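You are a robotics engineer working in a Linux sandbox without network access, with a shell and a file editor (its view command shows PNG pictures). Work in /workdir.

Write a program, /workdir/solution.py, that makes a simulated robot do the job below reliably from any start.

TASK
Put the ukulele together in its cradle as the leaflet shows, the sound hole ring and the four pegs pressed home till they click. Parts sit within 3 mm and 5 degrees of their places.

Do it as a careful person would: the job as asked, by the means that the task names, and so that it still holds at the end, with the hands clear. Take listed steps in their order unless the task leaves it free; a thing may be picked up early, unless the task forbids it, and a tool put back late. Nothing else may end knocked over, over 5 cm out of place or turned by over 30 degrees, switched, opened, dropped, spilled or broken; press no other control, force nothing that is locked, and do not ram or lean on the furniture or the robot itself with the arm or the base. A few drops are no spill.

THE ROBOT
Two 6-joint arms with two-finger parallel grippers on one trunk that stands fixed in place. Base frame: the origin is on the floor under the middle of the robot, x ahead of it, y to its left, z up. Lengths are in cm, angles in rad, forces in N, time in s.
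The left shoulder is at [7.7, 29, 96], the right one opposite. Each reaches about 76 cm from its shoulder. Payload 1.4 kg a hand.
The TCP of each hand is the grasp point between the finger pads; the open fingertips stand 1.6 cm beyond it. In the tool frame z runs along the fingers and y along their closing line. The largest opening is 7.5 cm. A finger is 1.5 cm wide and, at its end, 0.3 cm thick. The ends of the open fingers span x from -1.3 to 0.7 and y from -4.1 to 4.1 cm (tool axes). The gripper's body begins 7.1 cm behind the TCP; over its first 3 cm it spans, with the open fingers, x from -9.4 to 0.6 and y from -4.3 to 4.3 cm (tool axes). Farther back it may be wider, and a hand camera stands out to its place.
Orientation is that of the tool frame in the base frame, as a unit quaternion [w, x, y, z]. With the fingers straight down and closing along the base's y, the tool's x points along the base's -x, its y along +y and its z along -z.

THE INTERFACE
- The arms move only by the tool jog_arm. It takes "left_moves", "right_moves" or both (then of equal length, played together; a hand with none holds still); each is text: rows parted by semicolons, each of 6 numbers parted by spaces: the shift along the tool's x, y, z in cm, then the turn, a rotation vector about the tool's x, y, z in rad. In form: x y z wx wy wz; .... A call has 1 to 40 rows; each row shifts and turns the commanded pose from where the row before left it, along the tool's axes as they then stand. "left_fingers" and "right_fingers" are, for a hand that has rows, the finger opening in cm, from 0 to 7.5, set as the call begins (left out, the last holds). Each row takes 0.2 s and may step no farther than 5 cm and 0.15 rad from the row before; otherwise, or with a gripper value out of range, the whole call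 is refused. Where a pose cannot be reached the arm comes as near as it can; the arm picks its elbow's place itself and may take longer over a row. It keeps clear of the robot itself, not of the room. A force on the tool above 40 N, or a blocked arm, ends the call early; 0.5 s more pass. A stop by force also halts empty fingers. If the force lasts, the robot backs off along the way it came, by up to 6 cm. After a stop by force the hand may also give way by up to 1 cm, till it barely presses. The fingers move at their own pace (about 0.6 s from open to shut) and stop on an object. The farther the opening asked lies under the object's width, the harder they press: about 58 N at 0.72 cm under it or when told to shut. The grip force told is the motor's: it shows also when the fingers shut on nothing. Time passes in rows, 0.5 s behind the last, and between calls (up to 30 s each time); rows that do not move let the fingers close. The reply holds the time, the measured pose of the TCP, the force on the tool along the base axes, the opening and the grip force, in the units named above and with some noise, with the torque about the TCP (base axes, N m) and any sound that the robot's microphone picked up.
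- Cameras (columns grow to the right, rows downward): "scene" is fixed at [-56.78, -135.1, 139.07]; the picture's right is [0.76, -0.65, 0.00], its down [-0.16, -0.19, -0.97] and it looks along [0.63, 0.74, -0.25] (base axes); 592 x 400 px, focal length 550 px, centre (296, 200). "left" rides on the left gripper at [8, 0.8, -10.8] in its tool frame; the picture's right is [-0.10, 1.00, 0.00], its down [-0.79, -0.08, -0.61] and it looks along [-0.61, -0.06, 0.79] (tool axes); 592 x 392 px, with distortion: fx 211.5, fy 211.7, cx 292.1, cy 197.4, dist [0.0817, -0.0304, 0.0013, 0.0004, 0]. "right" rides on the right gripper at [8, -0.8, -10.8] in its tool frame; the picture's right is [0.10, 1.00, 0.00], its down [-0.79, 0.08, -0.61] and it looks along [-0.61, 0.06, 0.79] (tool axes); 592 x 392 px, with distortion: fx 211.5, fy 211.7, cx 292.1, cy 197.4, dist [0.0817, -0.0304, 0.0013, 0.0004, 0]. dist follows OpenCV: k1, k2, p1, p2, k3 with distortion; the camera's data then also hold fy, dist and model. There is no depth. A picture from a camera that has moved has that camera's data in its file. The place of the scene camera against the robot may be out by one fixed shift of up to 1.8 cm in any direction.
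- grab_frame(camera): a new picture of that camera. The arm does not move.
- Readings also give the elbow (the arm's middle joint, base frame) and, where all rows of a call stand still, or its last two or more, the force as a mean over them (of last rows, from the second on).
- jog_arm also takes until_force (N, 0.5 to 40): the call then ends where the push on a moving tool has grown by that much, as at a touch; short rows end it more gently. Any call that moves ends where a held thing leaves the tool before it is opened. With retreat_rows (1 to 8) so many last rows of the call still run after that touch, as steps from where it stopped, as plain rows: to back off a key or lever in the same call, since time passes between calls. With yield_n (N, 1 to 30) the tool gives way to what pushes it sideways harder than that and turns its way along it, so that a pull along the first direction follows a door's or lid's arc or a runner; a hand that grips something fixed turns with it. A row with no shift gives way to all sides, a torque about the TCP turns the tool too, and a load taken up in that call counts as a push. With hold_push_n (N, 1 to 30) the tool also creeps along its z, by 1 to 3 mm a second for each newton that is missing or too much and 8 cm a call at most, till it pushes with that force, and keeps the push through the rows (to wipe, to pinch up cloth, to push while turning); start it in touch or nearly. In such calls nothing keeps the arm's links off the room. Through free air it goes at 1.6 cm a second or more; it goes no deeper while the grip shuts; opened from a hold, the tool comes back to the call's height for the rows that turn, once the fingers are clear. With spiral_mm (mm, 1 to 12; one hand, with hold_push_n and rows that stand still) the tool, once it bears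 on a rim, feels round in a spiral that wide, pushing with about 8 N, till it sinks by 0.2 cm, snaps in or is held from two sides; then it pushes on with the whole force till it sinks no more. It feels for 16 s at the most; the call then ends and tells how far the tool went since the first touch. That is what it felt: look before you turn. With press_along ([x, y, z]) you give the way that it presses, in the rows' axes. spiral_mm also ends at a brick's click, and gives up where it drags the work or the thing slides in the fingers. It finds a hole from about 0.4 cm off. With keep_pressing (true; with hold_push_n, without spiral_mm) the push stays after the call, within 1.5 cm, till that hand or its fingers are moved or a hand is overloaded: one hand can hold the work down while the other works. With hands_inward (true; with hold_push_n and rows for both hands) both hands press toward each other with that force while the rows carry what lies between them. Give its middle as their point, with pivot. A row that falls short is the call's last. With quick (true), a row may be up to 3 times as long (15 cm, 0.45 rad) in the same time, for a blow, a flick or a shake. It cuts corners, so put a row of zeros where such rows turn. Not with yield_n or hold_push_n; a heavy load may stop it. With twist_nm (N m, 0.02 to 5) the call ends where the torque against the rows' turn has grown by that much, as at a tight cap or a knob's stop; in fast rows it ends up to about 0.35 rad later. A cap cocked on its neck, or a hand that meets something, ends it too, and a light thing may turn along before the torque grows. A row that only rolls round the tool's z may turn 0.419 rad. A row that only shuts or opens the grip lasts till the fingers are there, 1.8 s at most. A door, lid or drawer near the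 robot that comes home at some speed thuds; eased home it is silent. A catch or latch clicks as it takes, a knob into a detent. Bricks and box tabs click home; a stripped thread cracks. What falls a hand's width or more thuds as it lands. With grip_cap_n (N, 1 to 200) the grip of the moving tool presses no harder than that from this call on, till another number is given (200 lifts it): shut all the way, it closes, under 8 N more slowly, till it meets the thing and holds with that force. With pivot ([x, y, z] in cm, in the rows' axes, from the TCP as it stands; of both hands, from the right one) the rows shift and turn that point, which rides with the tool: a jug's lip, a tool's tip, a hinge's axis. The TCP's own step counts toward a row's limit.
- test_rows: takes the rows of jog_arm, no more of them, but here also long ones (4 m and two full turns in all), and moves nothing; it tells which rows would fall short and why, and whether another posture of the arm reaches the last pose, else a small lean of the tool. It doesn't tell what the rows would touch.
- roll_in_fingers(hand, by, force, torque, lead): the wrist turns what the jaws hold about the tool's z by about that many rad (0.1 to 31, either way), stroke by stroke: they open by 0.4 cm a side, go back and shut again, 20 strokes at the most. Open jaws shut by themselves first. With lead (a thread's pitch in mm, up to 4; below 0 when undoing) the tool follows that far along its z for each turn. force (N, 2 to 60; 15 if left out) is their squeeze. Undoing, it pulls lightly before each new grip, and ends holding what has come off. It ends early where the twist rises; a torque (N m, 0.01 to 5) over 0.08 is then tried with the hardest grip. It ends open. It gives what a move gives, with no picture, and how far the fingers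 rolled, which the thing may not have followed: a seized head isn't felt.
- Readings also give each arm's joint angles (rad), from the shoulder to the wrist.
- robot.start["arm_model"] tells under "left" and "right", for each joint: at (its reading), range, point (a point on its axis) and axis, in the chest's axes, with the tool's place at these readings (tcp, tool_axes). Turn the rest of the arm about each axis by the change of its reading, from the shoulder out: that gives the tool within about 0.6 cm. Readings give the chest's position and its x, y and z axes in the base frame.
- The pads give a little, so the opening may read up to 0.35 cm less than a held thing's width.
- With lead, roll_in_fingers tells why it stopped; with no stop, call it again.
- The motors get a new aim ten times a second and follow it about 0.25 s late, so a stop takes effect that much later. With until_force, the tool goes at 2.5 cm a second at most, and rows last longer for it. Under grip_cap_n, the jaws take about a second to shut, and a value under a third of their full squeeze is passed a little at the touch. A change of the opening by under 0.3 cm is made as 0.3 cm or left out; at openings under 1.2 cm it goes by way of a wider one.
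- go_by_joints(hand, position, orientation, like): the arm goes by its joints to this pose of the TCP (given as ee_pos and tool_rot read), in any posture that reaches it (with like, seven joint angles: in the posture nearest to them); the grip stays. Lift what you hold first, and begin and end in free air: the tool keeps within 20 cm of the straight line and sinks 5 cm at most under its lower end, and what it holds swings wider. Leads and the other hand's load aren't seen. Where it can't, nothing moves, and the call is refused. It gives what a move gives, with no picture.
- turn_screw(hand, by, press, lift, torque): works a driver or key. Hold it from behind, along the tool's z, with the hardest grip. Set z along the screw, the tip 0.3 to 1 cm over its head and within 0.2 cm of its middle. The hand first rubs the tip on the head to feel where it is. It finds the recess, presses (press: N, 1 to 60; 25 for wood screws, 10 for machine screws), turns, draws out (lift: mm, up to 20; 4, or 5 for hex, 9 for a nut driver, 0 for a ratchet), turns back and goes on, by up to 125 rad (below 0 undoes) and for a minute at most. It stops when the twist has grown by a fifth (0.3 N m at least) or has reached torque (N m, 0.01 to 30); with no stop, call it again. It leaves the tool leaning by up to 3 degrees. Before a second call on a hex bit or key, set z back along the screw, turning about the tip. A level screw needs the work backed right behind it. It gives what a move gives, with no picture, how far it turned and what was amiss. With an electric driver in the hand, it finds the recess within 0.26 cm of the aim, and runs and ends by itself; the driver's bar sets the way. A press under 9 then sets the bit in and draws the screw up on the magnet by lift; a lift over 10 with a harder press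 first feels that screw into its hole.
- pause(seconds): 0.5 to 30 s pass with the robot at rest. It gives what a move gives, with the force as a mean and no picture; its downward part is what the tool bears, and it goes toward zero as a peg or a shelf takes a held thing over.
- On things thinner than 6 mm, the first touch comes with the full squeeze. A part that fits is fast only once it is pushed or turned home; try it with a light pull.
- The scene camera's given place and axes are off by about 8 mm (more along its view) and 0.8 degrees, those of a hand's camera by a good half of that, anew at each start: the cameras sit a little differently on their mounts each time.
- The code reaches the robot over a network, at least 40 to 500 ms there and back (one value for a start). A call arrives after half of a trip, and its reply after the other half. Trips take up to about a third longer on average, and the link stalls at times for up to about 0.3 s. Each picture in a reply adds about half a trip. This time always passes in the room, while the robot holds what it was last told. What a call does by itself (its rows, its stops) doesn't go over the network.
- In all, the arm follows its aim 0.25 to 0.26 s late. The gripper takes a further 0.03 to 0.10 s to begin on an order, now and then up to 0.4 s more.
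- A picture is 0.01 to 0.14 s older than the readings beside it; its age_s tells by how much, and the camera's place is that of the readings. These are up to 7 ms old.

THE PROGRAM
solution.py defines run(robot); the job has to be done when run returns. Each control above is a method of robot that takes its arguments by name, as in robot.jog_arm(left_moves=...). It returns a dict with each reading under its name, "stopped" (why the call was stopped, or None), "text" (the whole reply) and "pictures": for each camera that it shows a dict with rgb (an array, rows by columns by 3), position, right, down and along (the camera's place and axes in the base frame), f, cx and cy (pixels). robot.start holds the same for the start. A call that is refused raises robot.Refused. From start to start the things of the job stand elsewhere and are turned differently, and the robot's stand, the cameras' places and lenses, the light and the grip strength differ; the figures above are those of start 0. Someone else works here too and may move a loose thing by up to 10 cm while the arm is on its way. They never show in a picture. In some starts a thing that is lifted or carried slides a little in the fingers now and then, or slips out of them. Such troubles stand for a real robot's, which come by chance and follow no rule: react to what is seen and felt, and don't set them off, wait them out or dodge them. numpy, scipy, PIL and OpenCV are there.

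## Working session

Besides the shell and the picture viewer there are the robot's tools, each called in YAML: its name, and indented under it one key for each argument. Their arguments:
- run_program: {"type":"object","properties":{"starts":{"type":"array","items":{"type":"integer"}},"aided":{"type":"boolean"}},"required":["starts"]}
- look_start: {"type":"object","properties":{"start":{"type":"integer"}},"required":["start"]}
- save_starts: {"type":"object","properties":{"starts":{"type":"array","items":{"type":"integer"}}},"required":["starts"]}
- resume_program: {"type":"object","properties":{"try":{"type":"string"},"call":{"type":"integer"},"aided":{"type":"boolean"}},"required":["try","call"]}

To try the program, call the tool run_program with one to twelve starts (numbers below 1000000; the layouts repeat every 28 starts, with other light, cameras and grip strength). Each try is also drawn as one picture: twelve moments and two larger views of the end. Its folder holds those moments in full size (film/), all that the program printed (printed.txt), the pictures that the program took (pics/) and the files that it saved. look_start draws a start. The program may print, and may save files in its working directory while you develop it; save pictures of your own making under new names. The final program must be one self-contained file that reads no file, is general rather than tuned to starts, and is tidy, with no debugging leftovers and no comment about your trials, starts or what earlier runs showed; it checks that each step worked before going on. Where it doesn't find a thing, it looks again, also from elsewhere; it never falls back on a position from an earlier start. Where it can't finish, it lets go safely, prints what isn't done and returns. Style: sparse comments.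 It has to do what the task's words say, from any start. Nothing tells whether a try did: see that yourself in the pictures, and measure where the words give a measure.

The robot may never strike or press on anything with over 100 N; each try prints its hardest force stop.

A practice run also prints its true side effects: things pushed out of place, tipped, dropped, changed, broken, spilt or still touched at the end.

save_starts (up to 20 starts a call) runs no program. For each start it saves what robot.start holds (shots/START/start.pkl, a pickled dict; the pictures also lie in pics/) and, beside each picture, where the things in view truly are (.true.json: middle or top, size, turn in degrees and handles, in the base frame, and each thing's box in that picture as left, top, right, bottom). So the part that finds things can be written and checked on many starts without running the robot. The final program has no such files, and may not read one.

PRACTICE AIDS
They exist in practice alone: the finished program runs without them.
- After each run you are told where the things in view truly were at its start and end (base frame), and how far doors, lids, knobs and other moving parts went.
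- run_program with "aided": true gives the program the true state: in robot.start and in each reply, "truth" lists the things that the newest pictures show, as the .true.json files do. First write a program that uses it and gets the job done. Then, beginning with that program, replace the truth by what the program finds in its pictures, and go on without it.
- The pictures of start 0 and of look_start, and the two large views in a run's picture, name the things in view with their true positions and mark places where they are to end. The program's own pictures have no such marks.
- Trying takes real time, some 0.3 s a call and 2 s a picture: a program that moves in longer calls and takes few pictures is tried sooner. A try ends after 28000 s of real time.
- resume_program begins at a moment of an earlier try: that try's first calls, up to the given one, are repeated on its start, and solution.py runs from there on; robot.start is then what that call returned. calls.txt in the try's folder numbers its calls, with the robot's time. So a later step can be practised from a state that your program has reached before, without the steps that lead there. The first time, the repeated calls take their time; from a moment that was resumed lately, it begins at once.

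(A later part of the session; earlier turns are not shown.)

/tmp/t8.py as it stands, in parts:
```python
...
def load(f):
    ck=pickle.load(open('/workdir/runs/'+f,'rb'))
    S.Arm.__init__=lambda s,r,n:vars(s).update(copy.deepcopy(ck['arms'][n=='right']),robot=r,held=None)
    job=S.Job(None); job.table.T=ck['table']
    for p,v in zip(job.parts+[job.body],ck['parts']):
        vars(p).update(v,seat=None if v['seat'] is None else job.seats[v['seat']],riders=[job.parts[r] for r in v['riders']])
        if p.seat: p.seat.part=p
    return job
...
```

run_program:
  starts: [1025,1026,1015,1011,1030,1027,1022,1014,1010,1012,1013,1019]

```text
start 1025: the program ran to its end; ended at 535 s after 349 calls; force stops 0; side effects: none; picture: runs/052_start1025/film.png
truly, at the start (base frame, cm): ukulele neck middle [36.8, -3.6, 76.2], turned 87.0 degrees; ukulele fretboard middle [40.0, 35.0, 76.0], turned -90.0 degrees; ebony string nut middle [54.5, 43.5, 76.2], turned -90.0 degrees; ukulele bridge middle [45.4, 7.2, 75.4], turned -101.0 degrees; sound hole ring middle [47.0, 43.5, 75.4], turned -90.0 degrees; friction peg middle [51.3, -24.9, 76.5], turned 0.0 degrees; friction peg middle [55.5, -24.9, 76.5], turned 0.0 degrees; friction peg middle [59.7, -24.9, 76.5], turned 0.0 degrees; friction peg middle [63.9, -24.9, 76.5], turned 0.0 degrees; ukulele work board middle [51.5, 9.0, 76.9], turned -90.0 degrees; ukulele body middle [58.0, 23.0, 78.0], turned -90.0 degrees; green patch plug middle [60.5, -43.6, 74.7], turned -90.0 degrees; yellow patch plug middle [60.5, -39.4, 74.7], turned -90.0 degrees; green patch plug middle [60.5, -47.8, 74.7], turned -90.0 degrees; yellow patch plug middle [60.5, -35.2, 74.7], turned -90.0 degrees
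truly, at the end (base frame, cm): ukulele neck middle [50.0, -3.8, 78.7], turned -93.0 degrees; ukulele fretboard middle [34.5, 35.9, 76.0], turned -95.0 degrees; ukulele bridge middle [37.6, 7.6, 75.4], turned -106.0 degrees; bridge saddle middle [69.4, 34.5, 74.5], turned 27.0 degrees; sound hole ring middle [42.2, 43.7, 75.4], turned -95.0 degrees; friction peg middle [41.1, -24.9, 76.5], turned -3.0 degrees; friction peg middle [45.3, -25.2, 76.5], turned -3.0 degrees; friction peg middle [49.5, -25.5, 76.5], turned -3.0 degrees; friction peg middle [53.7, -25.9, 76.5], turned -3.0 degrees
way for the left hand
Held up at 429 s: there is no free way for the left hand
Held up at 432 s: there is no free way for the left hand
Checking the work so far, since there is no free way for the left hand
Held up at 434 s: there is no free way for the left hand
Held up at 437 s: there is no free way for the left hand
Held up at 439 s: there is no free way for the left hand
Held up at 442 s: there is no free way for the left hand
Checking the work so far, since there is no free way for the left hand
Held up at 445 s: there is no free way for the left hand
Held up at 447 s: there is no free way for the left hand
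Held up at 450 s: there is no free way for the left hand
Held up at 452 s: there is no free way for the left hand
Checking the work so far, since there is no free way for the left hand
Held up at 455 s: there is no free way for the left hand
Held up at 457 s: there is no free way for the left hand
Held up at 460 s: there is no free way for the left hand
Held up at 463 s: there is no free way for the left hand
Checking the work so far, since there is no free way for the left hand
Held up at 465 s: there is no free way for the left hand
Held up at 468 s: there is no free way for the left hand
Held up at 470 s: there is no free way for the left hand
Held up at 473 s: there is no free way for the left hand
Checking the work so far, since there is no free way for the left hand
Held up at 475 s: there is no free way for the left hand
Held up at 478 s: there is no free way for the left hand
Held up at 481 s: there is no free way for the left hand
Held up at 483 s: there is no free way for the left hand
Checking the work so far, since there is no free way for the left hand
Held up at 488 s: there is no free way for the left hand
Held up at 493 s: there is no free way for the left hand
Held up at 498 s: there is no free way for the left hand
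Held up at 503 s: there is no free way for the left hand
Held up at 508 s: there is no free way for the left hand
Held up at 513 s: there is no free way for the left hand
Held up at 518 s: there is no free way for the left hand
Held up at 522 s: there is no free way for the left hand
Gave up: there is no free way for the left hand
Held up at 525 s: there is no free way for the left hand
Held up at 530 s: there is no free way for the left hand
Held up at 535 s: there is no free way for the left hand
Gave up: there is no free way for the left hand
Not fitted: neck, fretboard, nut, ring, bridge, saddle, peg, peg, peg, peg

start 1026: the program ran to its end; ended at 4590 s after 2207 calls; force stops 1, the hardest at 40 N; side effects: pb yellow lead a was pushed out of place; picture: runs/052_start1026/film.png
truly, at the start (base frame, cm): ukulele neck middle [46.5, -24.2, 77.2], turned -90.0 degrees; ukulele fretboard middle [45.0, 20.0, 76.0], turned -90.0 degrees; ebony string nut middle [59.5, 28.5, 76.2], turned -90.0 degrees; ukulele bridge middle [39.6, 12.2, 75.0], turned -178.0 degrees; sound hole ring middle [52.0, 34.5, 75.3], turned -165.0 degrees; friction peg middle [56.3, -40.0, 76.5], turned 0.0 degrees; friction peg middle [60.5, -40.0, 76.5], turned 0.0 degrees; friction peg middle [64.7, -40.0, 76.5], turned 0.0 degrees; friction peg middle [68.9, -40.0, 76.5], turned 0.0 degrees
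truly, at the end (base frame, cm): ukulele neck middle [62.6, -21.6, 78.7], turned -91.0 degrees; ukulele fretboard middle [62.8, -14.7, 80.8], turned -91.0 degrees; ebony string nut middle [62.7, -25.4, 80.8], turned 89.0 degrees; ukulele bridge middle [63.1, 9.8, 81.0], turned -91.0 degrees; bridge saddle middle [63.1, 9.3, 81.4], turned 89.0 degrees; sound hole ring middle [63.0, 1.1, 80.3], turned 136.0 degrees; friction peg middle [60.9, -28.4, 79.6], turned -91.0 degrees; friction peg middle [60.8, -32.6, 79.6], turned -91.0 degrees; friction peg middle [64.2, -30.5, 79.6], turned 89.0 degrees
Held up at 123 s: the bridge cannot be taken
Held up at 132 s: the bridge lies otherwise than planned
Held up at 173 s: the left arm was stopped: stopped in row 1 (left hand): the force on the tool passed its limit at 40 N (the readings are from after the stop); the commanded pose is now the measured one
Held up at 734 s: a pose is out of reach of the left arm
Held up at 1255 s: the nut does not go in
Held up at 1290 s: there is no free way for the right hand
Held up at 1294 s: there is no free way for the right hand
Held up at 1297 s: there is no free way for the right hand
Checking the work so far, since there is no free way for the right hand
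Held up at 2082 s: the saddle was not found
Held up at 2465 s: the saddle was not found
Held up at 2829 s: the saddle was not found
Held up at 3219 s: the saddle was not found
Checking the work so far, since the saddle was not found
Held up at 3587 s: the saddle is not where it was
Held up at 3623 s: the saddle is not where it was
The ukulele is put together.

start 1015: the program ran to its end; ended at 1837 s after 1346 calls; force stops 0; side effects: none; picture: runs/052_start1015/film.png
truly, at the start (base frame, cm): ukulele neck middle [46.5, -14.2, 77.2], turned -90.0 degrees; ukulele fretboard middle [45.0, 30.0, 76.0], turned -90.0 degrees; ebony string nut middle [59.5, 38.5, 76.2], turned -90.0 degrees; ukulele bridge middle [59.5, -0.4, 75.4], turned 11.0 degrees; sound hole ring middle [59.4, 43.9, 75.4], turned -155.0 degrees; friction peg middle [56.3, -30.0, 76.5], turned 0.0 degrees; friction peg middle [60.5, -30.0, 76.5], turned 0.0 degrees; friction peg middle [64.7, -30.0, 76.5], turned 0.0 degrees; friction peg middle [68.9, -30.0, 76.5], turned 0.0 degrees
truly, at the end (base frame, cm): ukulele neck middle [63.5, -10.3, 78.7], turned -91.0 degrees; ukulele fretboard middle [63.6, -3.5, 80.8], turned -91.0 degrees; ebony string nut middle [63.6, -14.2, 80.8], turned -91.0 degrees; ukulele bridge middle [64.0, 21.0, 81.0], turned -91.0 degrees; bridge saddle middle [64.0, 20.4, 81.4], turned -91.0 degrees; sound hole ring middle [63.9, 12.3, 80.3], turned 54.0 degrees; friction peg middle [61.7, -17.1, 79.6], turned -91.0 degrees; friction peg middle [61.6, -21.3, 79.6], turned -91.0 degrees; friction peg middle [64.9, -19.3, 79.6], turned 89.0 degrees; friction peg middle [64.9, -23.5, 79.6], turned 89.0 degrees
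truly, parts that move: teal box inner wall turns from 90 (shut) to 0 (open) degrees: 0 at the start, 0 to 0 on the way, 0 at the end
Held up at 1109 s: the saddle is not where it was
The ukulele is put together.

start 1011: the program ran to its end; ended at 5340 s after 4352 calls; force stops 0; side effects: none; picture: runs/052_start1011/film.png
truly, at the start (base frame, cm): ukulele neck middle [41.5, -24.2, 77.2], turned -90.0 degrees; ukulele fretboard middle [40.0, 20.0, 76.0], turned -90.0 degrees; ebony string nut middle [54.5, 28.5, 76.2], turned -90.0 degrees; ukulele bridge middle [48.0, -24.5, 75.4], turned -168.0 degrees; bridge saddle middle [69.4, 25.5, 74.1], turned 12.0 degrees; sound hole ring middle [54.6, 35.3, 75.1], turned -153.0 degrees; friction peg middle [51.3, -40.0, 76.5], turned 0.0 degrees; friction peg middle [55.5, -40.0, 76.5], turned 0.0 degrees; friction peg middle [59.7, -40.0, 76.5], turned 0.0 degrees; friction peg middle [63.9, -40.0, 76.5], turned 0.0 degrees; blue patch plug middle [60.5, 42.4, 74.7], turned -90.0 degrees; red patch plug middle [60.5, 46.6, 74.7], turned -90.0 degrees; blue patch plug middle [60.5, 38.2, 74.7], turned -90.0 degrees; red patch plug middle [60.5, 50.8, 74.7], turned -90.0 degrees; yellow patch plug middle [60.5, -50.2, 74.7], turned -90.0 degrees; yellow patch plug middle [60.5, -54.4, 74.7], turned -90.0 degrees
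truly, at the end (base frame, cm): ukulele neck middle [44.8, -20.8, 78.8], turned -104.0 degrees; ukulele fretboard middle [33.2, -7.9, 75.2], turned -66.0 degrees; ukulele bridge middle [34.6, -24.4, 75.4], turned -173.0 degrees; friction peg middle [36.4, -39.9, 76.5], turned -4.0 degrees; friction peg middle [40.6, -40.3, 76.5], turned -4.0 degrees; friction peg middle [44.8, -40.7, 76.5], turned -4.0 degrees; friction peg middle [48.9, -41.1, 76.5], turned -4.0 degrees
truly, parts that move: teal box inner wall turns from 90 (shut) to 0 (open) degrees: 0 at the start, 0 to 0 on the way, 0 at the end; teal box wall top turns from 90 (shut) to 0 (open) degrees: -0 at the start, -0 to -0 on the way, -0 at the end
Held up at 516 s: the fretboard does not go in
Held up at 526 s: a picture does not match the scene
Held up at 533 s: a picture does not match the scene
Held up at 539 s: a picture does not match the scene
Checking the work so far, since a picture does not match the scene
Held up at 883 s: the fretboard does not go in
Held up at 1200 s: the fretboard does not go in
Held up at 1521 s: the fretboard does not go in
Held up at 1841 s: the fretboard does not go in
Checking the work so far, since the fretboard does not go in
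Held up at 2110 s: the fretboard does not go in
Held up at 2398 s: the fretboard does not go in
Held up at 2682 s: the fretboard does not go in
Held up at 2732 s: the left arm was stopped: stopped in row 8 (left hand): the held thing left the tool; the commanded pose is now the measured one
Checking the work so far, since the left arm was stopped: stopped in row 8 (left hand): the held thing left the tool; the commanded pose is now the measured one
Held up at 2967 s: the fretboard was missed
Held up at 3015 s: the right arm was stopped: stopped in row 5 (right hand): the held thing left the tool; the commanded pose is now the measured one
Held up at 3351 s: the fretboard does not go in
Held up at 3675 s: the fretboard does not go in
Checking the work so far, since the fretboard does not go in
Held up at 3984 s: the fretboard does not go in
Held up at 3994 s: the fretboard is not where it was
Held up at 4014 s: the fretboard is not where it was
Held up at 4346 s: the fretboard does not go in
Checking the work so far, since the fretboard does not go in
Held up at 4660 s: the fretboard does not go in
Held up at 4675 s: a picture does not match the scene
Held up at 5202 s: a picture does not match the scene
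Held up at 5272 s: a pose is out of reach of the left arm
Checking the work so far, since a pose is out of reach of the left arm
Held up at 5301 s: the board cannot be held
Held up at 5305 s: the board cannot be held
Held up at 5309 s: the board cannot be held
Held up at 5313 s: the board cannot be held
Held up at 5318 s: the board cannot be held
Held up at 5322 s: the board cannot be held
Held up at 5326 s: the board cannot be held
Held up at 5330 s: the board cannot be held
Gave up: the board cannot be held
Not fitted: fretboard, nut, ring, bridge, saddle, peg, peg, peg, peg

start 1030: the program ran to its end; ended at 1994 s after 1344 calls; force stops 0; side effects: none; picture: runs/052_start1030/film.png
truly, at the start (base frame, cm): ukulele neck middle [45.0, -17.0, 75.7], turned -84.0 degrees; ukulele fretboard middle [50.0, 25.0, 76.0], turned -90.0 degrees; ebony string nut middle [64.5, 33.5, 76.2], turned -90.0 degrees; ukulele bridge middle [56.3, 12.6, 75.4], turned -166.0 degrees; bridge saddle middle [76.8, 34.3, 75.4], turned 21.0 degrees; sound hole ring middle [59.4, 40.0, 75.1], turned 52.0 degrees; friction peg middle [61.3, -35.0, 76.5], turned 0.0 degrees; friction peg middle [65.5, -35.0, 76.5], turned 0.0 degrees; friction peg middle [69.7, -35.0, 76.5], turned 0.0 degrees; friction peg middle [73.9, -35.0, 76.5], turned 0.0 degrees
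truly, at the end (base frame, cm): ukulele neck middle [67.7, -16.5, 78.7], turned -91.0 degrees; ukulele fretboard middle [67.8, -9.6, 80.8], turned -90.0 degrees; ebony string nut middle [67.8, -20.4, 80.8], turned -91.0 degrees; ukulele bridge middle [68.0, 14.9, 81.0], turned -90.0 degrees; bridge saddle middle [68.0, 14.4, 81.4], turned 89.0 degrees; sound hole ring middle [68.0, 6.2, 80.3], turned -100.0 degrees; friction peg middle [66.0, -23.3, 79.6], turned -91.0 degrees; friction peg middle [65.9, -27.5, 79.6], turned -91.0 degrees; friction peg middle [69.3, -25.5, 79.6], turned 89.0 degrees
truly, parts that move: teal box inner wall turns from 90 (shut) to 0 (open) degrees: 0 at the start, 0 to 0 on the way, 0 at the end
Held up at 1242 s: a pose is out of reach of the left arm
The ukulele is put together.

start 1027: the program ran to its end; ended at 2010 s after 1256 calls; force stops 0; side effects: none; picture: runs/052_start1027/film.png
truly, at the start (base frame, cm): ukulele neck middle [47.6, -4.9, 76.2], turned -168.0 degrees; ukulele fretboard middle [35.0, 30.0, 76.0], turned -90.0 degrees; ebony string nut middle [49.5, 38.5, 76.2], turned -90.0 degrees; ukulele bridge middle [38.9, 8.9, 75.4], turned 175.0 degrees; bridge saddle middle [66.6, 25.7, 74.5], turned -15.0 degrees; sound hole ring middle [48.1, 43.8, 75.4], turned 162.0 degrees; friction peg middle [46.3, -30.0, 76.5], turned 0.0 degrees; friction peg middle [50.5, -30.0, 76.5], turned 0.0 degrees; friction peg middle [54.7, -30.0, 76.5], turned 0.0 degrees; friction peg middle [58.9, -30.0, 76.5], turned 0.0 degrees; ukulele body middle [53.0, 18.0, 78.0], turned -90.0 degrees; ukulele work board middle [46.5, 4.0, 76.9], turned -90.0 degrees; yellow patch plug middle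 [55.5, -44.4, 74.7], turned -90.0 degrees; green patch plug middle [55.5, -48.6, 74.7], turned -90.0 degrees; yellow patch plug middle [55.5, -40.2, 74.7], turned -90.0 degrees; green patch plug middle [55.5, -52.8, 74.7], turned -90.0 degrees
truly, at the end (base frame, cm): ukulele neck middle [53.0, -8.9, 78.7], turned -93.0 degrees; ukulele fretboard middle [53.3, -2.0, 80.8], turned -93.0 degrees; ebony string nut middle [52.8, -12.8, 80.8], turned -93.0 degrees; ukulele bridge middle [54.4, 22.4, 81.0], turned -93.0 degrees; bridge saddle middle [54.4, 21.9, 81.4], turned 87.0 degrees; sound hole ring middle [54.0, 13.7, 80.3], turned -15.0 degrees; friction peg middle [51.0, -15.7, 79.6], turned -93.0 degrees; friction peg middle [50.8, -19.9, 79.6], turned -93.0 degrees; friction peg middle [54.2, -17.9, 79.6], turned 87.0 degrees; friction peg middle [54.0, -22.1, 79.6], turned 87.0 degrees; yellow patch plug middle [55.5, -44.4, 74.7], turned -90.0 degrees; yellow patch plug middle [55.5, -40.2, 74.7], turned -90.0 degrees; blue patch plug middle [55.5, 48.2, 74.7], turned -90.0 degrees; green patch plug middle [55.5, -48.6, 74.7], turned -90.0 degrees; blue patch plug middle [55.5, 52.4, 74.7], turned -90.0 degrees; green patch plug middle [55.5, -52.8, 74.7], turned -90.0 degrees
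Held up at 892 s: the saddle lies otherwise than planned
The ukulele is put together.

start 1022: the program ran to its end; ended at 2316 s after 1604 calls; force stops 0; side effects: none; picture: runs/052_start1022/film.png
truly, at the start (base frame, cm): ukulele neck middle [51.5, -14.2, 77.2], turned -90.0 degrees; ukulele fretboard middle [50.0, 30.0, 76.0], turned -90.0 degrees; ebony string nut middle [64.5, 38.5, 76.2], turned -90.0 degrees; ukulele bridge middle [44.0, 12.5, 74.5], turned 177.0 degrees; bridge saddle middle [73.1, 42.5, 75.4], turned 59.0 degrees; sound hole ring middle [57.0, 38.5, 75.4], turned -90.0 degrees; friction peg middle [61.3, -30.0, 76.5], turned 0.0 degrees; friction peg middle [65.5, -30.0, 76.5], turned 0.0 degrees; friction peg middle [69.7, -30.0, 76.5], turned 0.0 degrees; friction peg middle [73.9, -30.0, 76.5], turned 0.0 degrees
truly, at the end (base frame, cm): ukulele neck middle [68.1, -11.4, 78.7], turned -91.0 degrees; ukulele fretboard middle [68.3, -4.5, 80.8], turned -91.0 degrees; ebony string nut middle [68.2, -15.2, 80.8], turned 89.0 degrees; ukulele bridge middle [68.7, 20.0, 81.0], turned -91.0 degrees; bridge saddle middle [68.7, 19.4, 81.4], turned 89.0 degrees; sound hole ring middle [68.5, 11.3, 80.3], turned -131.0 degrees; friction peg middle [66.3, -18.2, 79.6], turned -91.0 degrees; friction peg middle [66.3, -22.4, 79.6], turned -91.0 degrees; friction peg middle [69.6, -20.3, 79.6], turned 89.0 degrees; friction peg middle [69.5, -24.5, 79.6], turned 89.0 degrees
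truly, parts that move: teal box inner wall turns from 90 (shut) to 0 (open) degrees: 0 at the start, 0 to 0 on the way, 0 at the end; teal box front wall turns from 90 (shut) to 0 (open) degrees: -0 at the start, -0 to -0 on the way, -0 at the end
Held up at 505 s: a pose is out of reach of the left arm
Held up at 1303 s: the saddle does not go in
The ukulele is put together.

start 1014: the program ran to its end; ended at 2049 s after 1471 calls; force stops 0; side effects: none; picture: runs/052_start1014/film.png
truly, at the start (base frame, cm): ukulele neck middle [41.5, -24.2, 77.2], turned -90.0 degrees; ukulele fretboard middle [40.0, 20.0, 76.0], turned -90.0 degrees; ebony string nut middle [54.5, 28.5, 76.2], turned -90.0 degrees; ukulele bridge middle [51.8, -19.5, 75.4], turned 150.0 degrees; bridge saddle middle [71.5, 20.1, 74.5], turned -17.0 degrees; sound hole ring middle [43.3, 4.6, 75.4], turned 98.0 degrees; friction peg middle [51.3, -40.0, 76.5], turned 0.0 degrees; friction peg middle [55.5, -40.0, 76.5], turned 0.0 degrees; friction peg middle [59.7, -40.0, 76.5], turned 0.0 degrees; friction peg middle [63.9, -40.0, 76.5], turned 0.0 degrees; ukulele body middle [58.0, 8.0, 78.0], turned -90.0 degrees; ukulele work board middle [51.5, -6.0, 76.9], turned -90.0 degrees; yellow patch plug middle [60.5, -50.2, 74.7], turned -90.0 degrees; yellow patch plug middle [60.5, -54.4, 74.7], turned -90.0 degrees
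truly, at the end (base frame, cm): ukulele neck middle [57.9, -20.1, 78.7], turned -92.0 degrees; ukulele fretboard middle [58.0, -13.2, 80.8], turned -92.0 degrees; ebony string nut middle [57.9, -24.0, 80.8], turned -91.0 degrees; ukulele bridge middle [58.5, 11.3, 81.0], turned -91.0 degrees; bridge saddle middle [58.5, 10.8, 81.4], turned 89.0 degrees; sound hole ring middle [58.4, 2.6, 80.3], turned 160.0 degrees; friction peg middle [56.0, -26.9, 79.6], turned -92.0 degrees
Held up at 1089 s: the saddle is not where it was
The ukulele is put together.

start 1010: the program ran to its end; ended at 1542 s after 1096 calls; force stops 0; side effects: none; picture: runs/052_start1010/film.png
truly, at the start (base frame, cm): ukulele neck middle [41.5, -19.2, 77.2], turned -90.0 degrees; ukulele fretboard middle [40.0, 25.0, 76.0], turned -90.0 degrees; ebony string nut middle [54.5, 33.5, 76.2], turned -90.0 degrees; ukulele bridge middle [50.6, -8.7, 75.4], turned -41.0 degrees; sound hole ring middle [48.1, 39.8, 75.2], turned -110.0 degrees; friction peg middle [51.3, -35.0, 76.5], turned 0.0 degrees; friction peg middle [55.5, -35.0, 76.5], turned 0.0 degrees; friction peg middle [59.7, -35.0, 76.5], turned 0.0 degrees; friction peg middle [63.9, -35.0, 76.5], turned 0.0 degrees; ukulele body middle [58.0, 13.0, 78.0], turned -90.0 degrees; ukulele work board middle [51.5, -1.0, 76.9], turned -90.0 degrees; yellow patch plug middle [60.5, -45.2, 74.7], turned -90.0 degrees; yellow patch plug middle [60.5, -49.4, 74.7], turned -90.0 degrees; green patch plug middle [60.5, -53.6, 74.7], turned -90.0 degrees; green patch plug middle [60.5, -57.8, 74.7], turned -90.0 degrees
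truly, at the end (base frame, cm): ukulele neck middle [58.1, -14.7, 78.7], turned -91.0 degrees; ukulele fretboard middle [58.2, -7.9, 80.8], turned -91.0 degrees; ebony string nut middle [58.2, -18.6, 80.8], turned -91.0 degrees; ukulele bridge middle [58.5, 16.6, 81.0], turned -91.0 degrees; bridge saddle middle [58.5, 16.0, 81.4], turned -91.0 degrees; sound hole ring middle [58.4, 7.9, 80.3], turned -38.0 degrees; friction peg middle [56.4, -21.6, 79.6], turned -91.0 degrees; friction peg middle [56.3, -25.7, 79.6], turned -91.0 degrees; friction peg middle [59.6, -23.7, 79.6], turned 89.0 degrees
truly, parts that move: teal box left front ear turns from 90 (shut) to 0 (open) degrees: -0 at the start, -0 to -0 on the way, -0 at the end
Held up at 538 s: the left arm was stopped: stopped in row 5 (left hand): the held thing left the tool; the commanded pose is now the measured one
Held up at 774 s: the saddle is not where it was
Held up at 800 s: the saddle is not where it was
The ukulele is put together.

start 1012: the program ran to its end; ended at 2156 s after 1208 calls; force stops 0; side effects: none; picture: runs/052_start1012/film.png
truly, at the start (base frame, cm): ukulele neck middle [41.5, -14.2, 77.2], turned -90.0 degrees; ukulele fretboard middle [40.0, 30.0, 76.0], turned -90.0 degrees; ebony string nut middle [54.5, 38.5, 76.2], turned -90.0 degrees; ukulele bridge middle [40.4, 8.3, 75.4], turned -95.0 degrees; bridge saddle middle [70.4, 41.8, 74.5], turned -60.0 degrees; sound hole ring middle [57.8, 43.5, 75.4], turned -87.0 degrees; friction peg middle [51.3, -30.0, 76.5], turned 0.0 degrees; friction peg middle [55.5, -30.0, 76.5], turned 0.0 degrees; friction peg middle [59.7, -30.0, 76.5], turned 0.0 degrees; friction peg middle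 [63.9, -30.0, 76.5], turned 0.0 degrees; ukulele work board middle [51.5, 4.0, 76.9], turned -90.0 degrees; blue patch plug middle [60.5, 48.2, 74.7], turned -90.0 degrees; blue patch plug middle [60.5, 52.4, 74.7], turned -90.0 degrees; red patch plug middle [60.5, 56.6, 74.7], turned -90.0 degrees
truly, at the end (base frame, cm): ukulele neck middle [58.4, -9.6, 78.7], turned -91.0 degrees; ukulele fretboard middle [58.5, -2.7, 80.8], turned -91.0 degrees; ebony string nut middle [58.5, -13.5, 80.8], turned -91.0 degrees; ukulele bridge middle [58.8, 21.7, 81.0], turned -91.0 degrees; bridge saddle middle [58.8, 21.2, 81.4], turned -91.0 degrees; sound hole ring middle [58.7, 13.0, 80.3], turned -5.0 degrees; friction peg middle [56.6, -16.4, 79.6], turned -91.0 degrees; friction peg middle [56.6, -20.6, 79.6], turned -91.0 degrees; friction peg middle [59.9, -18.6, 79.6], turned 89.0 degrees; friction peg middle [59.8, -22.8, 79.6], turned 89.0 degrees
Held up at 1137 s: the saddle is not where it was
Held up at 1166 s: the saddle is not where it was
The ukulele is put together.

start 1013: the program ran to its end; ended at 1802 s after 1453 calls; force stops 0; side effects: none; picture: runs/052_start1013/film.png
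truly, at the start (base frame, cm): ukulele neck middle [41.5, -9.2, 77.2], turned -90.0 degrees; ukulele fretboard middle [40.0, 35.0, 76.0], turned -90.0 degrees; ebony string nut middle [54.5, 43.5, 76.2], turned -90.0 degrees; ukulele bridge middle [42.2, 13.6, 75.4], turned -176.0 degrees; bridge saddle middle [67.0, 40.4, 75.4], turned 57.0 degrees; sound hole ring middle [58.0, 48.6, 75.4], turned 84.0 degrees; friction peg middle [51.3, -25.0, 76.5], turned 0.0 degrees; friction peg middle [55.5, -25.0, 76.5], turned 0.0 degrees; friction peg middle [59.7, -25.0, 76.5], turned 0.0 degrees; friction peg middle [63.9, -25.0, 76.5], turned 0.0 degrees; green patch plug middle [60.5, -43.6, 74.7], turned -90.0 degrees; yellow patch plug middle [60.5, -39.4, 74.7], turned -90.0 degrees; green patch plug middle [60.5, -47.8, 74.7], turned -90.0 degrees; yellow patch plug middle [60.5, -35.2, 74.7], turned -90.0 degrees; blue patch plug middle [60.5, 53.2, 74.7], turned -90.0 degrees
truly, at the end (base frame, cm): ukulele neck middle [58.4, -4.1, 78.6], turned -91.0 degrees; ukulele fretboard middle [58.6, 2.8, 80.8], turned -92.0 degrees; ebony string nut middle [58.3, -8.0, 80.7], turned -92.0 degrees; ukulele bridge middle [59.1, 27.2, 81.0], turned -91.0 degrees; bridge saddle middle [59.2, 26.7, 81.4], turned 89.0 degrees; sound hole ring middle [58.9, 18.6, 80.3], turned -46.0 degrees; friction peg middle [56.6, -10.9, 79.5], turned -91.0 degrees; friction peg middle [56.5, -15.1, 79.5], turned -91.0 degrees; friction peg middle [59.8, -13.1, 79.5], turned 89.0 degrees; friction peg middle [59.8, -17.3, 79.5], turned 88.0 degrees
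Held up at 824 s: the ring does not go in
The ukulele is put together.

start 1019: the program ran to its end; ended at 1440 s after 1060 calls; force stops 0; side effects: none; picture: runs/052_start1019/film.png
truly, at the start (base frame, cm): ukulele neck middle [41.9, 1.9, 75.7], turned 76.0 degrees; ukulele fretboard middle [45.0, 30.0, 76.0], turned -90.0 degrees; ebony string nut middle [59.5, 38.5, 76.2], turned -90.0 degrees; ukulele bridge middle [56.9, -11.9, 75.4], turned -45.0 degrees; bridge saddle middle [61.9, 35.8, 75.4], turned 61.0 degrees; sound hole ring middle [52.0, 38.5, 75.4], turned -90.0 degrees; friction peg middle [56.3, -29.9, 76.5], turned 0.0 degrees; friction peg middle [60.5, -29.9, 76.5], turned 0.0 degrees; friction peg middle [64.7, -29.9, 76.5], turned 0.0 degrees; friction peg middle [68.9, -29.9, 76.5], turned 0.0 degrees
truly, at the end (base frame, cm): ukulele neck middle [63.6, -10.7, 78.7], turned -90.0 degrees; ukulele fretboard middle [63.5, -3.8, 80.8], turned -90.0 degrees; ebony string nut middle [63.7, -14.6, 80.8], turned -90.0 degrees; ukulele bridge middle [63.3, 20.6, 81.0], turned -89.0 degrees; bridge saddle middle [63.3, 20.1, 81.4], turned 91.0 degrees; sound hole ring middle [63.4, 11.9, 80.3], turned -6.0 degrees; friction peg middle [61.9, -17.6, 79.6], turned -90.0 degrees; friction peg middle [62.0, -21.8, 79.6], turned -90.0 degrees; friction peg middle [65.3, -19.6, 79.6], turned 90.0 degrees; friction peg middle [65.4, -23.8, 79.6], turned 90.0 degrees
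The ukulele is put together.
```

```bash
cd /workdir/runs; head -20 052_start1025/printed.txt; ls 052_start1025 052_start1025/pics | head -80; head -c 1500 052_start1025/calls.txt; grep -n "grab_frame" 052_start1025/calls.txt | wc -l; cat /workdir/dev/rep.py
```

```text
Held up at 402 s: the left arm was stopped: out of reach
Held up at 406 s: a pose is out of reach of the left arm
Held up at 408 s: there is no free way for the left hand
Held up at 411 s: there is no free way for the left hand
Checking the work so far, since there is no free way for the left hand
Held up at 414 s: there is no free way for the left hand
Held up at 416 s: there is no free way for the left hand
Held up at 419 s: there is no free way for the left hand
Held up at 421 s: there is no free way for the left hand
Checking the work so far, since there is no free way for the left hand
Held up at 424 s: there is no free way for the left hand
Held up at 427 s: there is no free way for the left hand
Held up at 429 s: there is no free way for the left hand
Held up at 432 s: there is no free way for the left hand
Checking the work so far, since there is no free way for the left hand
Held up at 434 s: there is no free way for the left hand
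Held up at 437 s: there is no free way for the left hand
Held up at 439 s: there is no free way for the left hand
Held up at 442 s: there is no free way for the left hand
Checking the work so far, since there is no free way for the left hand
052_start1025:
calls.txt
film
film.png
pics
printed.txt
solution.py

052_start1025/pics:
000_left.json
000_left.png
000_right.json
000_right.png
000_scene.json
000_scene.png
004_left.json
004_left.png
008_right.json
008_right.png
010_right.json
010_right.png
014_left.json
014_left.png
017_left.json
017_left.png
019_left.json
019_left.png
026_left.json
026_left.png
050_right.json
050_right.png
109_left.json
109_left.png
110_right.json
110_right.png
116_left.json
116_left.png
119_left.json
119_left.png
131_left.json
131_left.png
135_left.json
135_left.png
138_left.json
138_left.png
202_left.json
202_left.png
205_left.json
205_left.png
232_left.json
232_left.png
234_left.json
234_left.png
1 2.7 s jog_arm
2 5.2 s jog_arm
3 5.5 s grab_frame
4 9.8 s jog_arm
5 13.1 s jog_arm
6 13.3 s grab_frame
7 17.8 s jog_arm
8 18.1 s grab_frame
9 23.1 s jog_arm
10 27.7 s jog_arm
11 28.0 s grab_frame
12 60.3 s jog_arm
13 60.5 s grab_frame
14 65.1 s jog_arm
15 65.4 s grab_frame
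16 72.8 s jog_arm
17 77.6 s jog_arm
18 78.9 s jog_arm
19 79.2 s grab_frame
20 80.8 s jog_arm
21 82.0 s jog_arm
22 83.2 s jog_arm
23 84.3 s jog_arm
24 85.5 s jog_arm
25 86.6 s jog_arm
26 87.8 s jog_arm
27 89.0 s jog_arm
28 90.2 s jog_arm
29 91.3 s jog_arm
30 92.5 s jog_arm
31 93.6 s jog_arm
32 94.8 s jog_arm
33 96.0 s jog_arm
34 97.1 s jog_arm
35 98.3 s jog_arm
36 99.7 s jog_arm
37 100.9 s jog_arm
38 106.7 s jog_arm
39 106.9 s grab_frame
40 108.6 s jog_arm
41 109.8 s jog_arm
42 111.0 s jog_arm
43 112.1 s jog_arm
44 113.3 s jog_arm
45 114.4 s jog_arm
46 115.6 s jog_arm
47 116.8 s jog_arm
48 117.9 s jog_arm
49 119.1 s jog_arm
50 120.2 s jog_arm
51 121.4 s jog_arm
52 122.6 s jog_arm
53 123.7 s jog_arm
54 124.9 s jog_arm
55 126.2 s jog_arm
56 127.4 s jog_arm
57 128.6 s jog_arm
58 129.7 s jog_arm
59 130.9 s jog_arm
60 132.1 s jog_arm
61 133.3 s jog_arm
62 134.5 s jog_arm
63 135.6 s jog_arm
64 136.8 s jog_arm
65 137.9 s jog_arm
66 139.1 s jog_arm
67 140.2 s jog_arm
68 141.4 s jog_arm
69 142.6 s jog_arm
70 143.7 s jog_arm
71 144.9 s jog_arm
72 146.1 s jog_arm
73 147.2 s jog_arm
74 148.4 s jog_arm
75 149.6 s jog_arm
76 150.8 s jog_arm
77 152.3 s jog_arm
78 153.9 s jog_arm
79 155.1 s jog_arm
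80 156.7 s jog_arm
81 1519
"""offline replay of one picture of a run"""
import pickle,glob,json,os,sys,numpy as np,cv2,build,viz
from PIL import Image
S=build.module()
class R:
    def __init__(s,run):
        s.d='/workdir/runs/'+run; s.D=pickle.load(open(s.d+'/dumps.pkl','rb'))
        s.pics=sorted([f for f in glob.glob(s.d+'/pics/*.png') if not os.path.basename(f).startswith('000')],key=lambda f:int(os.path.basename(f).split('_')[0]))
    def index(s,snap): return max(i for i,d in enumerate(s.D) if d['snap']==snap)
    def load(s,snap):
        i=s.index(snap); d=s.D[i]; f=s.pics[i]; p=json.load(open(f[:-4]+'.json')); p=dict(p.get('camera',p)) if isinstance(p.get('camera'),dict) else p
        p['rgb']=np.array(Image.open(f).convert('RGB'))
        if 'cx' not in p: print(p.keys())
        v=S.View(p,d['T'],d['mount']); v.cov=d['cov']; v.opening=d['opening']
        job=S.Job.__new__(S.Job); S.Arm.__init__=lambda a,r,n:vars(a).update(name=n,held=None,opening=d['opening'],mismatches=0); S.Job.__init__(job,None)
        job.table.T=d['table']; arm=job.arms[d['arm']=='right']
        for q,(T,cov,found,riding,flat,seat) in zip(job.parts+[job.body],d['parts']):
            q.T,q.cov,q.found,q.riding,q.flat=T,cov,found,riding,flat
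            if seat is not None:
                q.seat=job.seats[seat]; q.seat.part=q
                if seat: q.seat.carrier.riders.append(q)
            if riding and norm3(q)<15 and (arm.held is None): arm.held=q
        job.picture=lambda a:v; arm.learn=lambda *a:None; S.Arm.T=property(lambda a:v.T)
        S.snap=lambda *a:None
        return job,arm,v,d
def norm3(q): return np.linalg.norm(q.T[:3,3])
```

View /workdir/runs/052_start1025/film.png

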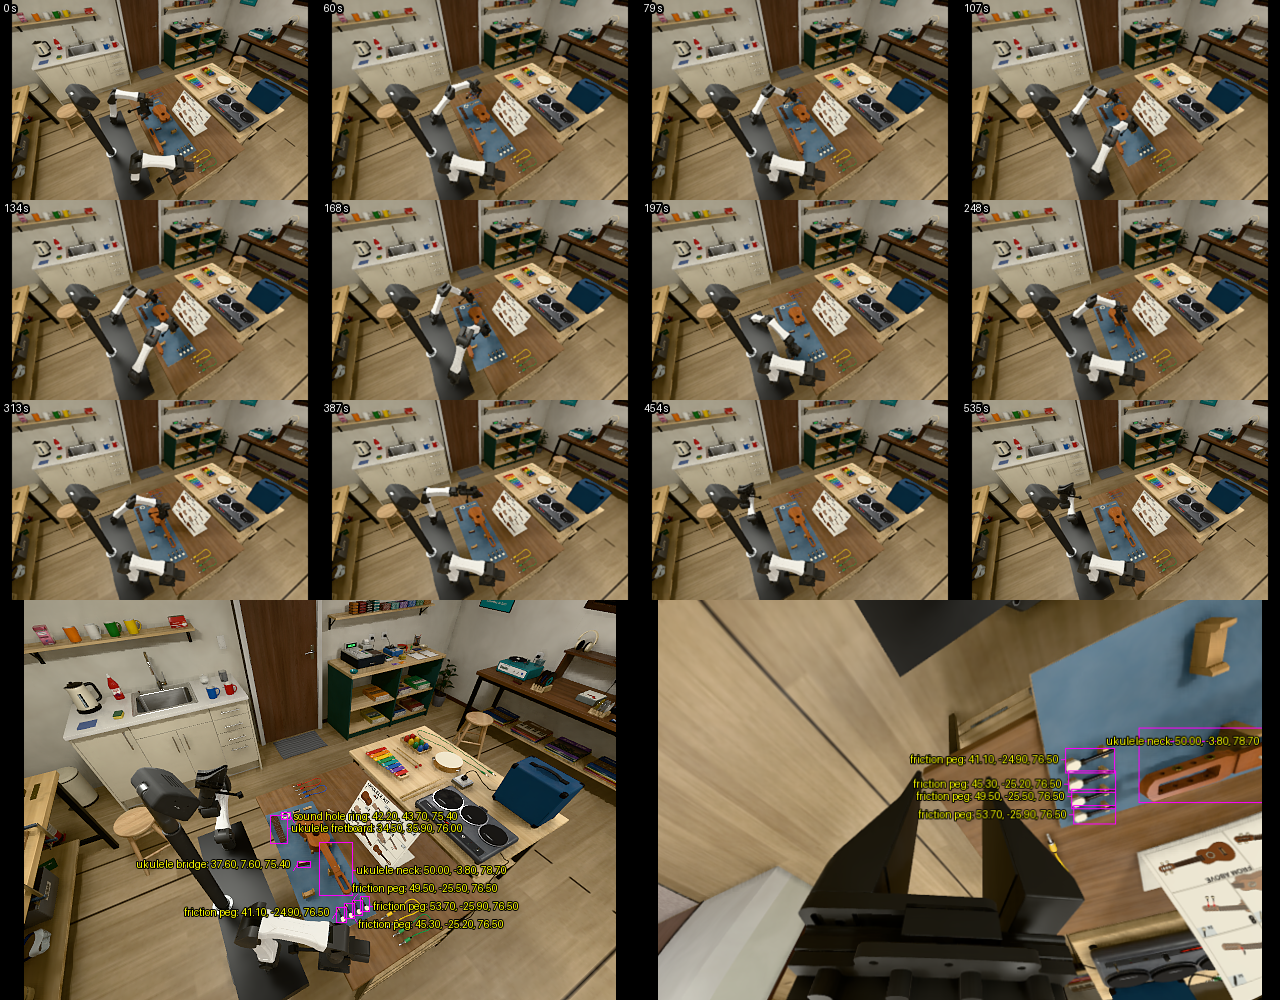

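```bash
cd /workdir/runs; tail -130 052_start1025/calls.txt | tr '\n' ';' | cut -c1-2600; echo; ls 052_start1025/pics | grep png | tr '\n' ' '; for f in $(ls 052_start1025/pics/*.json | tail -5); do echo $f; python -c "
import json,sys; d=json.load(open('$f')); print({k:d[k] for k in d if k in ('position','along','down','time_s')} or d)"; done; ls 052_start1025/film
```

```text
220 366.7 s jog_arm;221 368.4 s jog_arm;222 369.6 s jog_arm;223 370.7 s jog_arm;224 371.8 s jog_arm;225 373.4 s jog_arm;226 374.9 s jog_arm;227 376.4 s jog_arm;228 378.0 s jog_arm;229 379.6 s jog_arm;230 381.1 s jog_arm;231 382.8 s jog_arm;232 384.3 s jog_arm;233 385.9 s jog_arm;234 387.4 s jog_arm;235 389.0 s jog_arm;236 390.6 s jog_arm;237 392.2 s jog_arm;238 393.7 s jog_arm;239 395.3 s jog_arm;240 396.8 s jog_arm;241 398.4 s jog_arm;242 399.9 s jog_arm;243 401.4 s jog_arm;244 402.8 s jog_arm;245 404.0 s jog_arm;246 405.4 s jog_arm;247 406.5 s jog_arm;248 407.7 s jog_arm;249 408.8 s jog_arm;250 410.2 s jog_arm;251 411.4 s jog_arm;252 412.9 s jog_arm;253 414.1 s jog_arm;254 415.5 s jog_arm;255 416.7 s jog_arm;256 418.1 s jog_arm;257 419.3 s jog_arm;258 420.7 s jog_arm;259 421.9 s jog_arm;260 423.3 s jog_arm;261 424.5 s jog_arm;262 425.8 s jog_arm;263 427.0 s jog_arm;264 428.4 s jog_arm;265 429.6 s jog_arm;266 431.0 s jog_arm;267 432.2 s jog_arm;268 433.6 s jog_arm;269 434.8 s jog_arm;270 436.2 s jog_arm;271 437.3 s jog_arm;272 438.7 s jog_arm;273 439.9 s jog_arm;274 441.3 s jog_arm;275 442.5 s jog_arm;276 443.9 s jog_arm;277 445.1 s jog_arm;278 446.6 s jog_arm;279 447.7 s jog_arm;280 449.1 s jog_arm;281 450.3 s jog_arm;282 451.7 s jog_arm;283 452.8 s jog_arm;284 454.2 s jog_arm;285 455.4 s jog_arm;286 456.7 s jog_arm;287 457.9 s jog_arm;288 459.3 s jog_arm;289 460.4 s jog_arm;290 461.9 s jog_arm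;291 463.1 s jog_arm;292 464.5 s jog_arm;293 465.7 s jog_arm;294 467.1 s jog_arm;295 468.2 s jog_arm;296 469.6 s jog_arm;297 470.8 s jog_arm;298 472.1 s jog_arm;299 473.3 s jog_arm;300 474.7 s jog_arm;301 475.9 s jog_arm;302 477.3 s jog_arm;303 478.5 s jog_arm;304 479.9 s jog_arm;305 481.0 s jog_arm;306 482.5 s jog_arm;307 483.6 s jog_arm;308 485.0 s jog_arm;309 486.2 s jog_arm;310 487.4 s jog_arm;311 488.6 s jog_arm;312 490.0 s jog_arm;313 491.2 s jog_arm;314 492.4 s jog_arm;315 493.6 s jog_arm;316 495.0 s jog_arm;317 496.1 s jog_arm;318 497.3 s jog_arm;319 498.4 s jog_arm;320 499.8 s jog_arm;321 501.0 s jog_arm;322 502.1 s jog_arm;323 503.3 s jog_arm;324 504.7 s jog_arm;325 505.8 s jog_arm;326 507.0 s jog_arm;327 508.1 s jog_arm;328 509.5 s jog_arm;329 510.6 s jog_arm;330 511.8 s jog_arm;331 513.0 s jog_arm;332 514.5 s jog_arm;333 515.6 s jog_arm;334 516.8 s jog_arm;335 518.0 s jog_arm;336 519.4 s jog_arm;337 520.5 s jog_arm;338 521.7 s jog_arm;339 522.8 s jog_arm;340 524.3 s jog_arm;341 525.5 s jog_arm;342 526.8 s jog_arm;343 527.9 s jog_arm;344 529.1 s jog_arm;345 530.3 s jog_arm;346 531.6 s jog_arm;347 532.8 s jog_arm;348 533.9 s jog_arm;349 535.0 s jog_arm;

000_left.png 000_right.png 000_scene.png 004_left.png 008_right.png 010_right.png 014_left.png 017_left.png 019_left.png 026_left.png 050_right.png 109_left.png 110_right.png 116_left.png 119_left.png 131_left.png 135_left.png 138_left.png 202_left.png 205_left.png 232_left.png 234_left.png 052_start1025/pics/138_left.json
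{'position': [47.9, -0.05, 96.09], 'down': [0.0461, 0.7897, 0.6118], 'along': [0.1862, 0.5949, -0.7819]}
052_start1025/pics/202_left.json
{'position': [48.15, -0.94, 98.5], 'down': [0.0354, 0.807, 0.5895], 'along': [0.1756, 0.5756, -0.7986]}
052_start1025/pics/205_left.json
{'position': [41.24, 14.5, 94.92], 'down': [0.4789, -0.3266, 0.8148], 'along': [0.7231, -0.3795, -0.5771]}
052_start1025/pics/232_left.json
{'position': [41.64, 15.0, 96.46], 'down': [0.4828, -0.3386, 0.8076], 'along': [0.7205, -0.3706, -0.5862]}
052_start1025/pics/234_left.json
{'position': [41.81, 15.02, 95.0], 'down': [0.483, -0.3309, 0.8106], 'along': [0.7183, -0.3798, -0.583]}
00_0s.png
01_60s.png
02_79s.png
03_107s.png
04_134s.png
05_168s.png
06_197s.png
07_248s.png
08_313s.png
09_387s.png
10_454s.png
11_535s.png
```

View /workdir/runs/052_start1011/film.png

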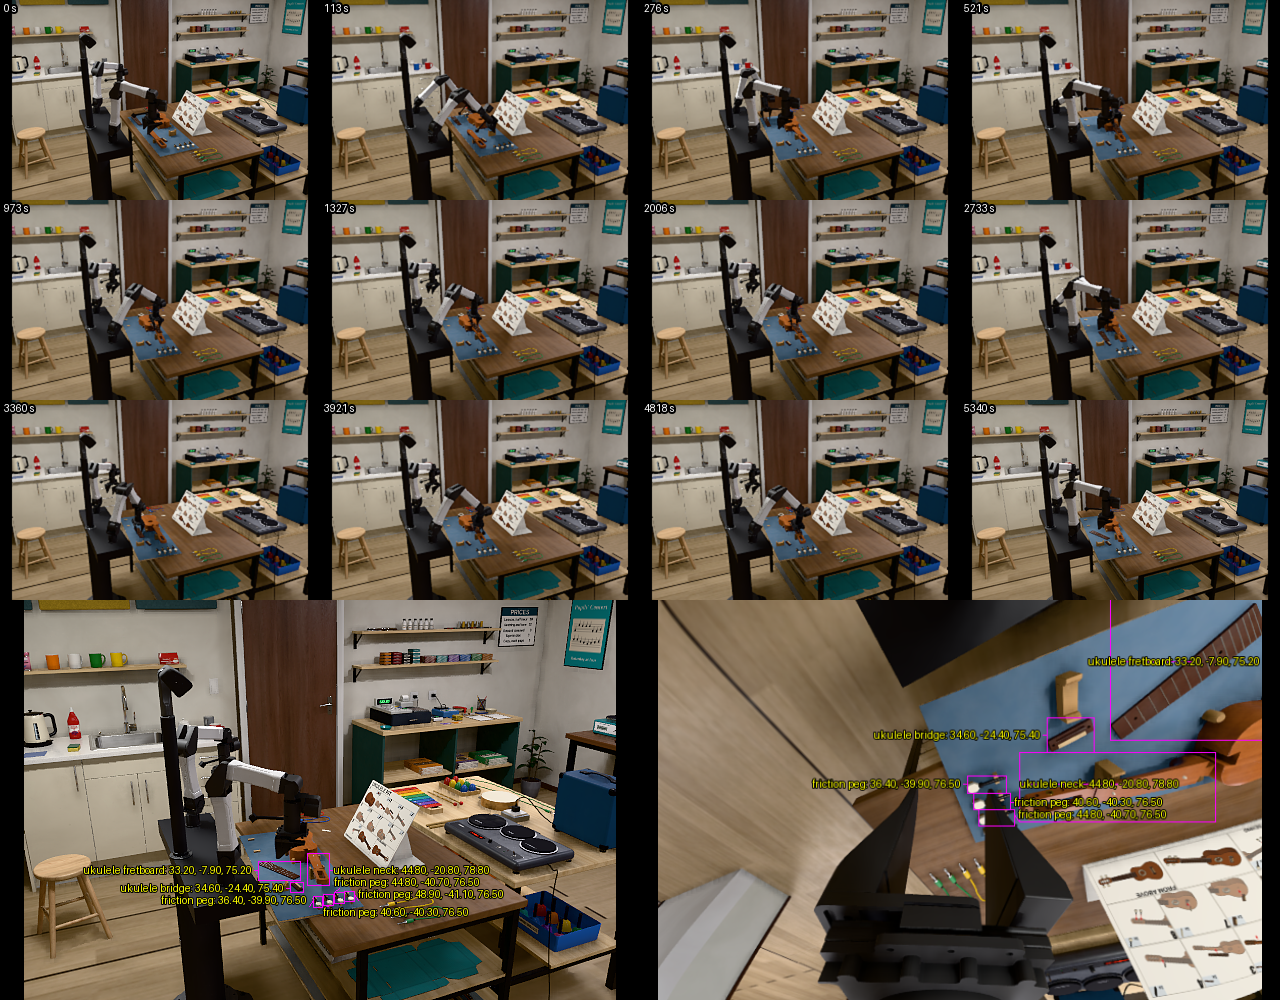

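View /workdir/runs/052_start1026/film.png

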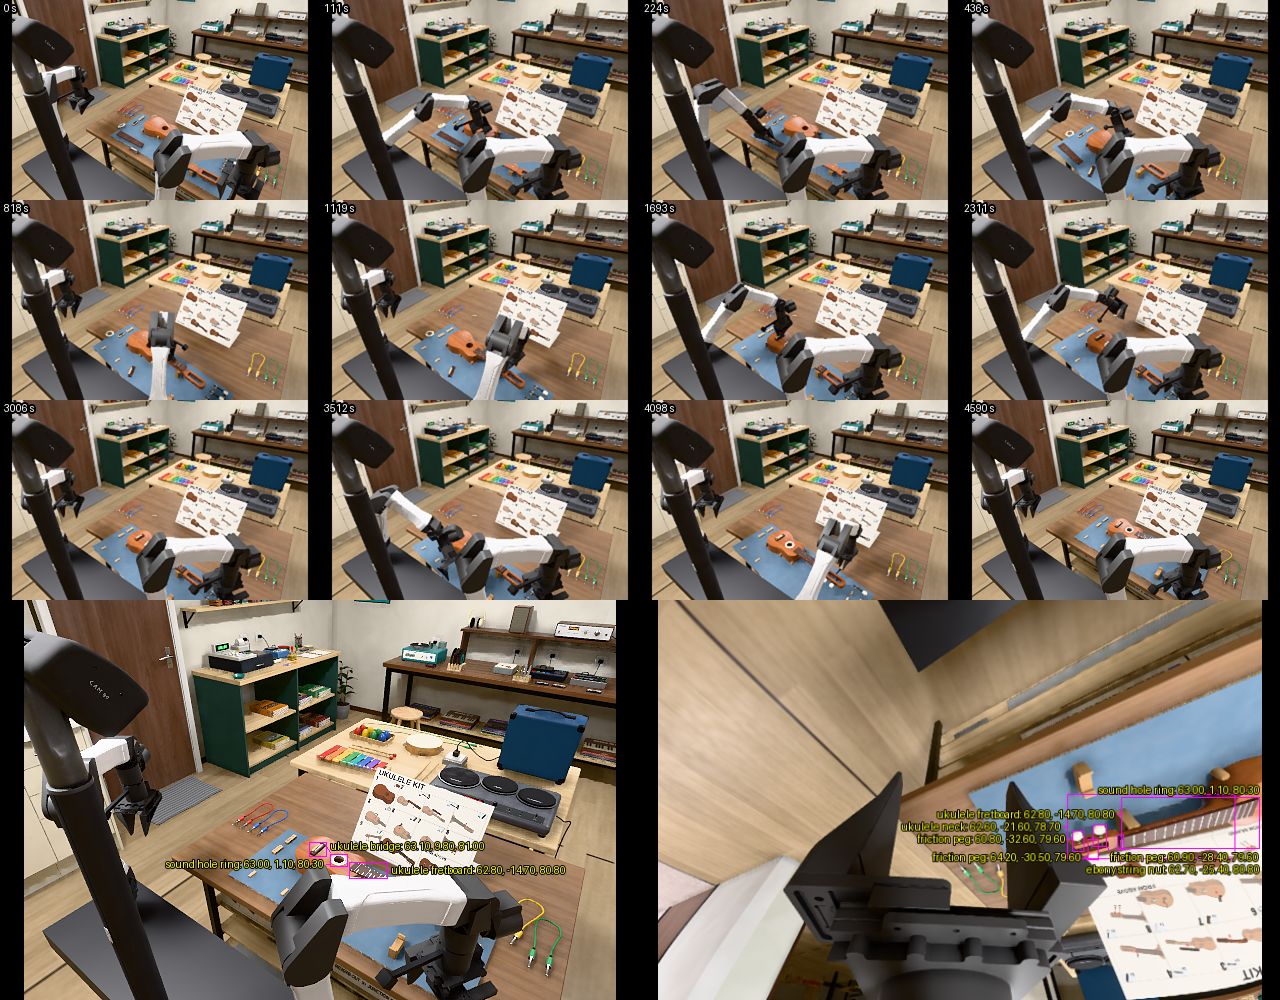

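```bash
cd /workdir/runs; cat > /tmp/pm.py <<'E'
import sys,glob,os,cv2,numpy as np
run,t0,t1=sys.argv[1],float(sys.argv[2]),float(sys.argv[3]); n=int(sys.argv[4]) if len(sys.argv)>4 else 16
d='/workdir/runs/'+run
ts=[float(l.split()[1]) for l in open(d+'/calls.txt') if 'grab_frame' in l]
ps=sorted([f for f in glob.glob(d+'/pics/*.png') if not os.path.basename(f).startswith('000')],key=lambda f:int(os.path.basename(f).split('_')[0]))
print(len(ts),len(ps))
sel=[(t,p) for t,p in zip(ts,ps) if t0<=t<=t1]
if len(sel)>n: sel=[sel[int(i)] for i in np.linspace(0,len(sel)-1,n)]
ims=[]
for t,p in sel:
    im=cv2.imread(p); cv2.putText(im,'%d s %s'%(t,os.path.basename(p)[:-4]),(5,20),0,.7,(0,255,255),2); ims.append(im)
c=4 if len(ims)>9 else 3 if len(ims)>4 else 2
while len(ims)%c: ims.append(ims[0]*0)
m=np.vstack([np.hstack(ims[i:i+c]) for i in range(0,len(ims),c)])
if m.shape[1]>2000: m=cv2.resize(m,None,fx=2000/m.shape[1],fy=2000/m.shape[1],interpolation=cv2.INTER_AREA)
cv2.imwrite(sys.argv[5] if len(sys.argv)>5 else '/tmp/m.jpg',m)
E
python /tmp/pm.py 052_start1011 150 600 20 /tmp/m1.jpg; python /tmp/pm.py 052_start1026 100 260 12 /tmp/m2.jpg;  python /tmp/pm.py 052_start1026 4380 4600 12 /tmp/m3.jpg
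```

```text
254 254
356 356
356 356
```

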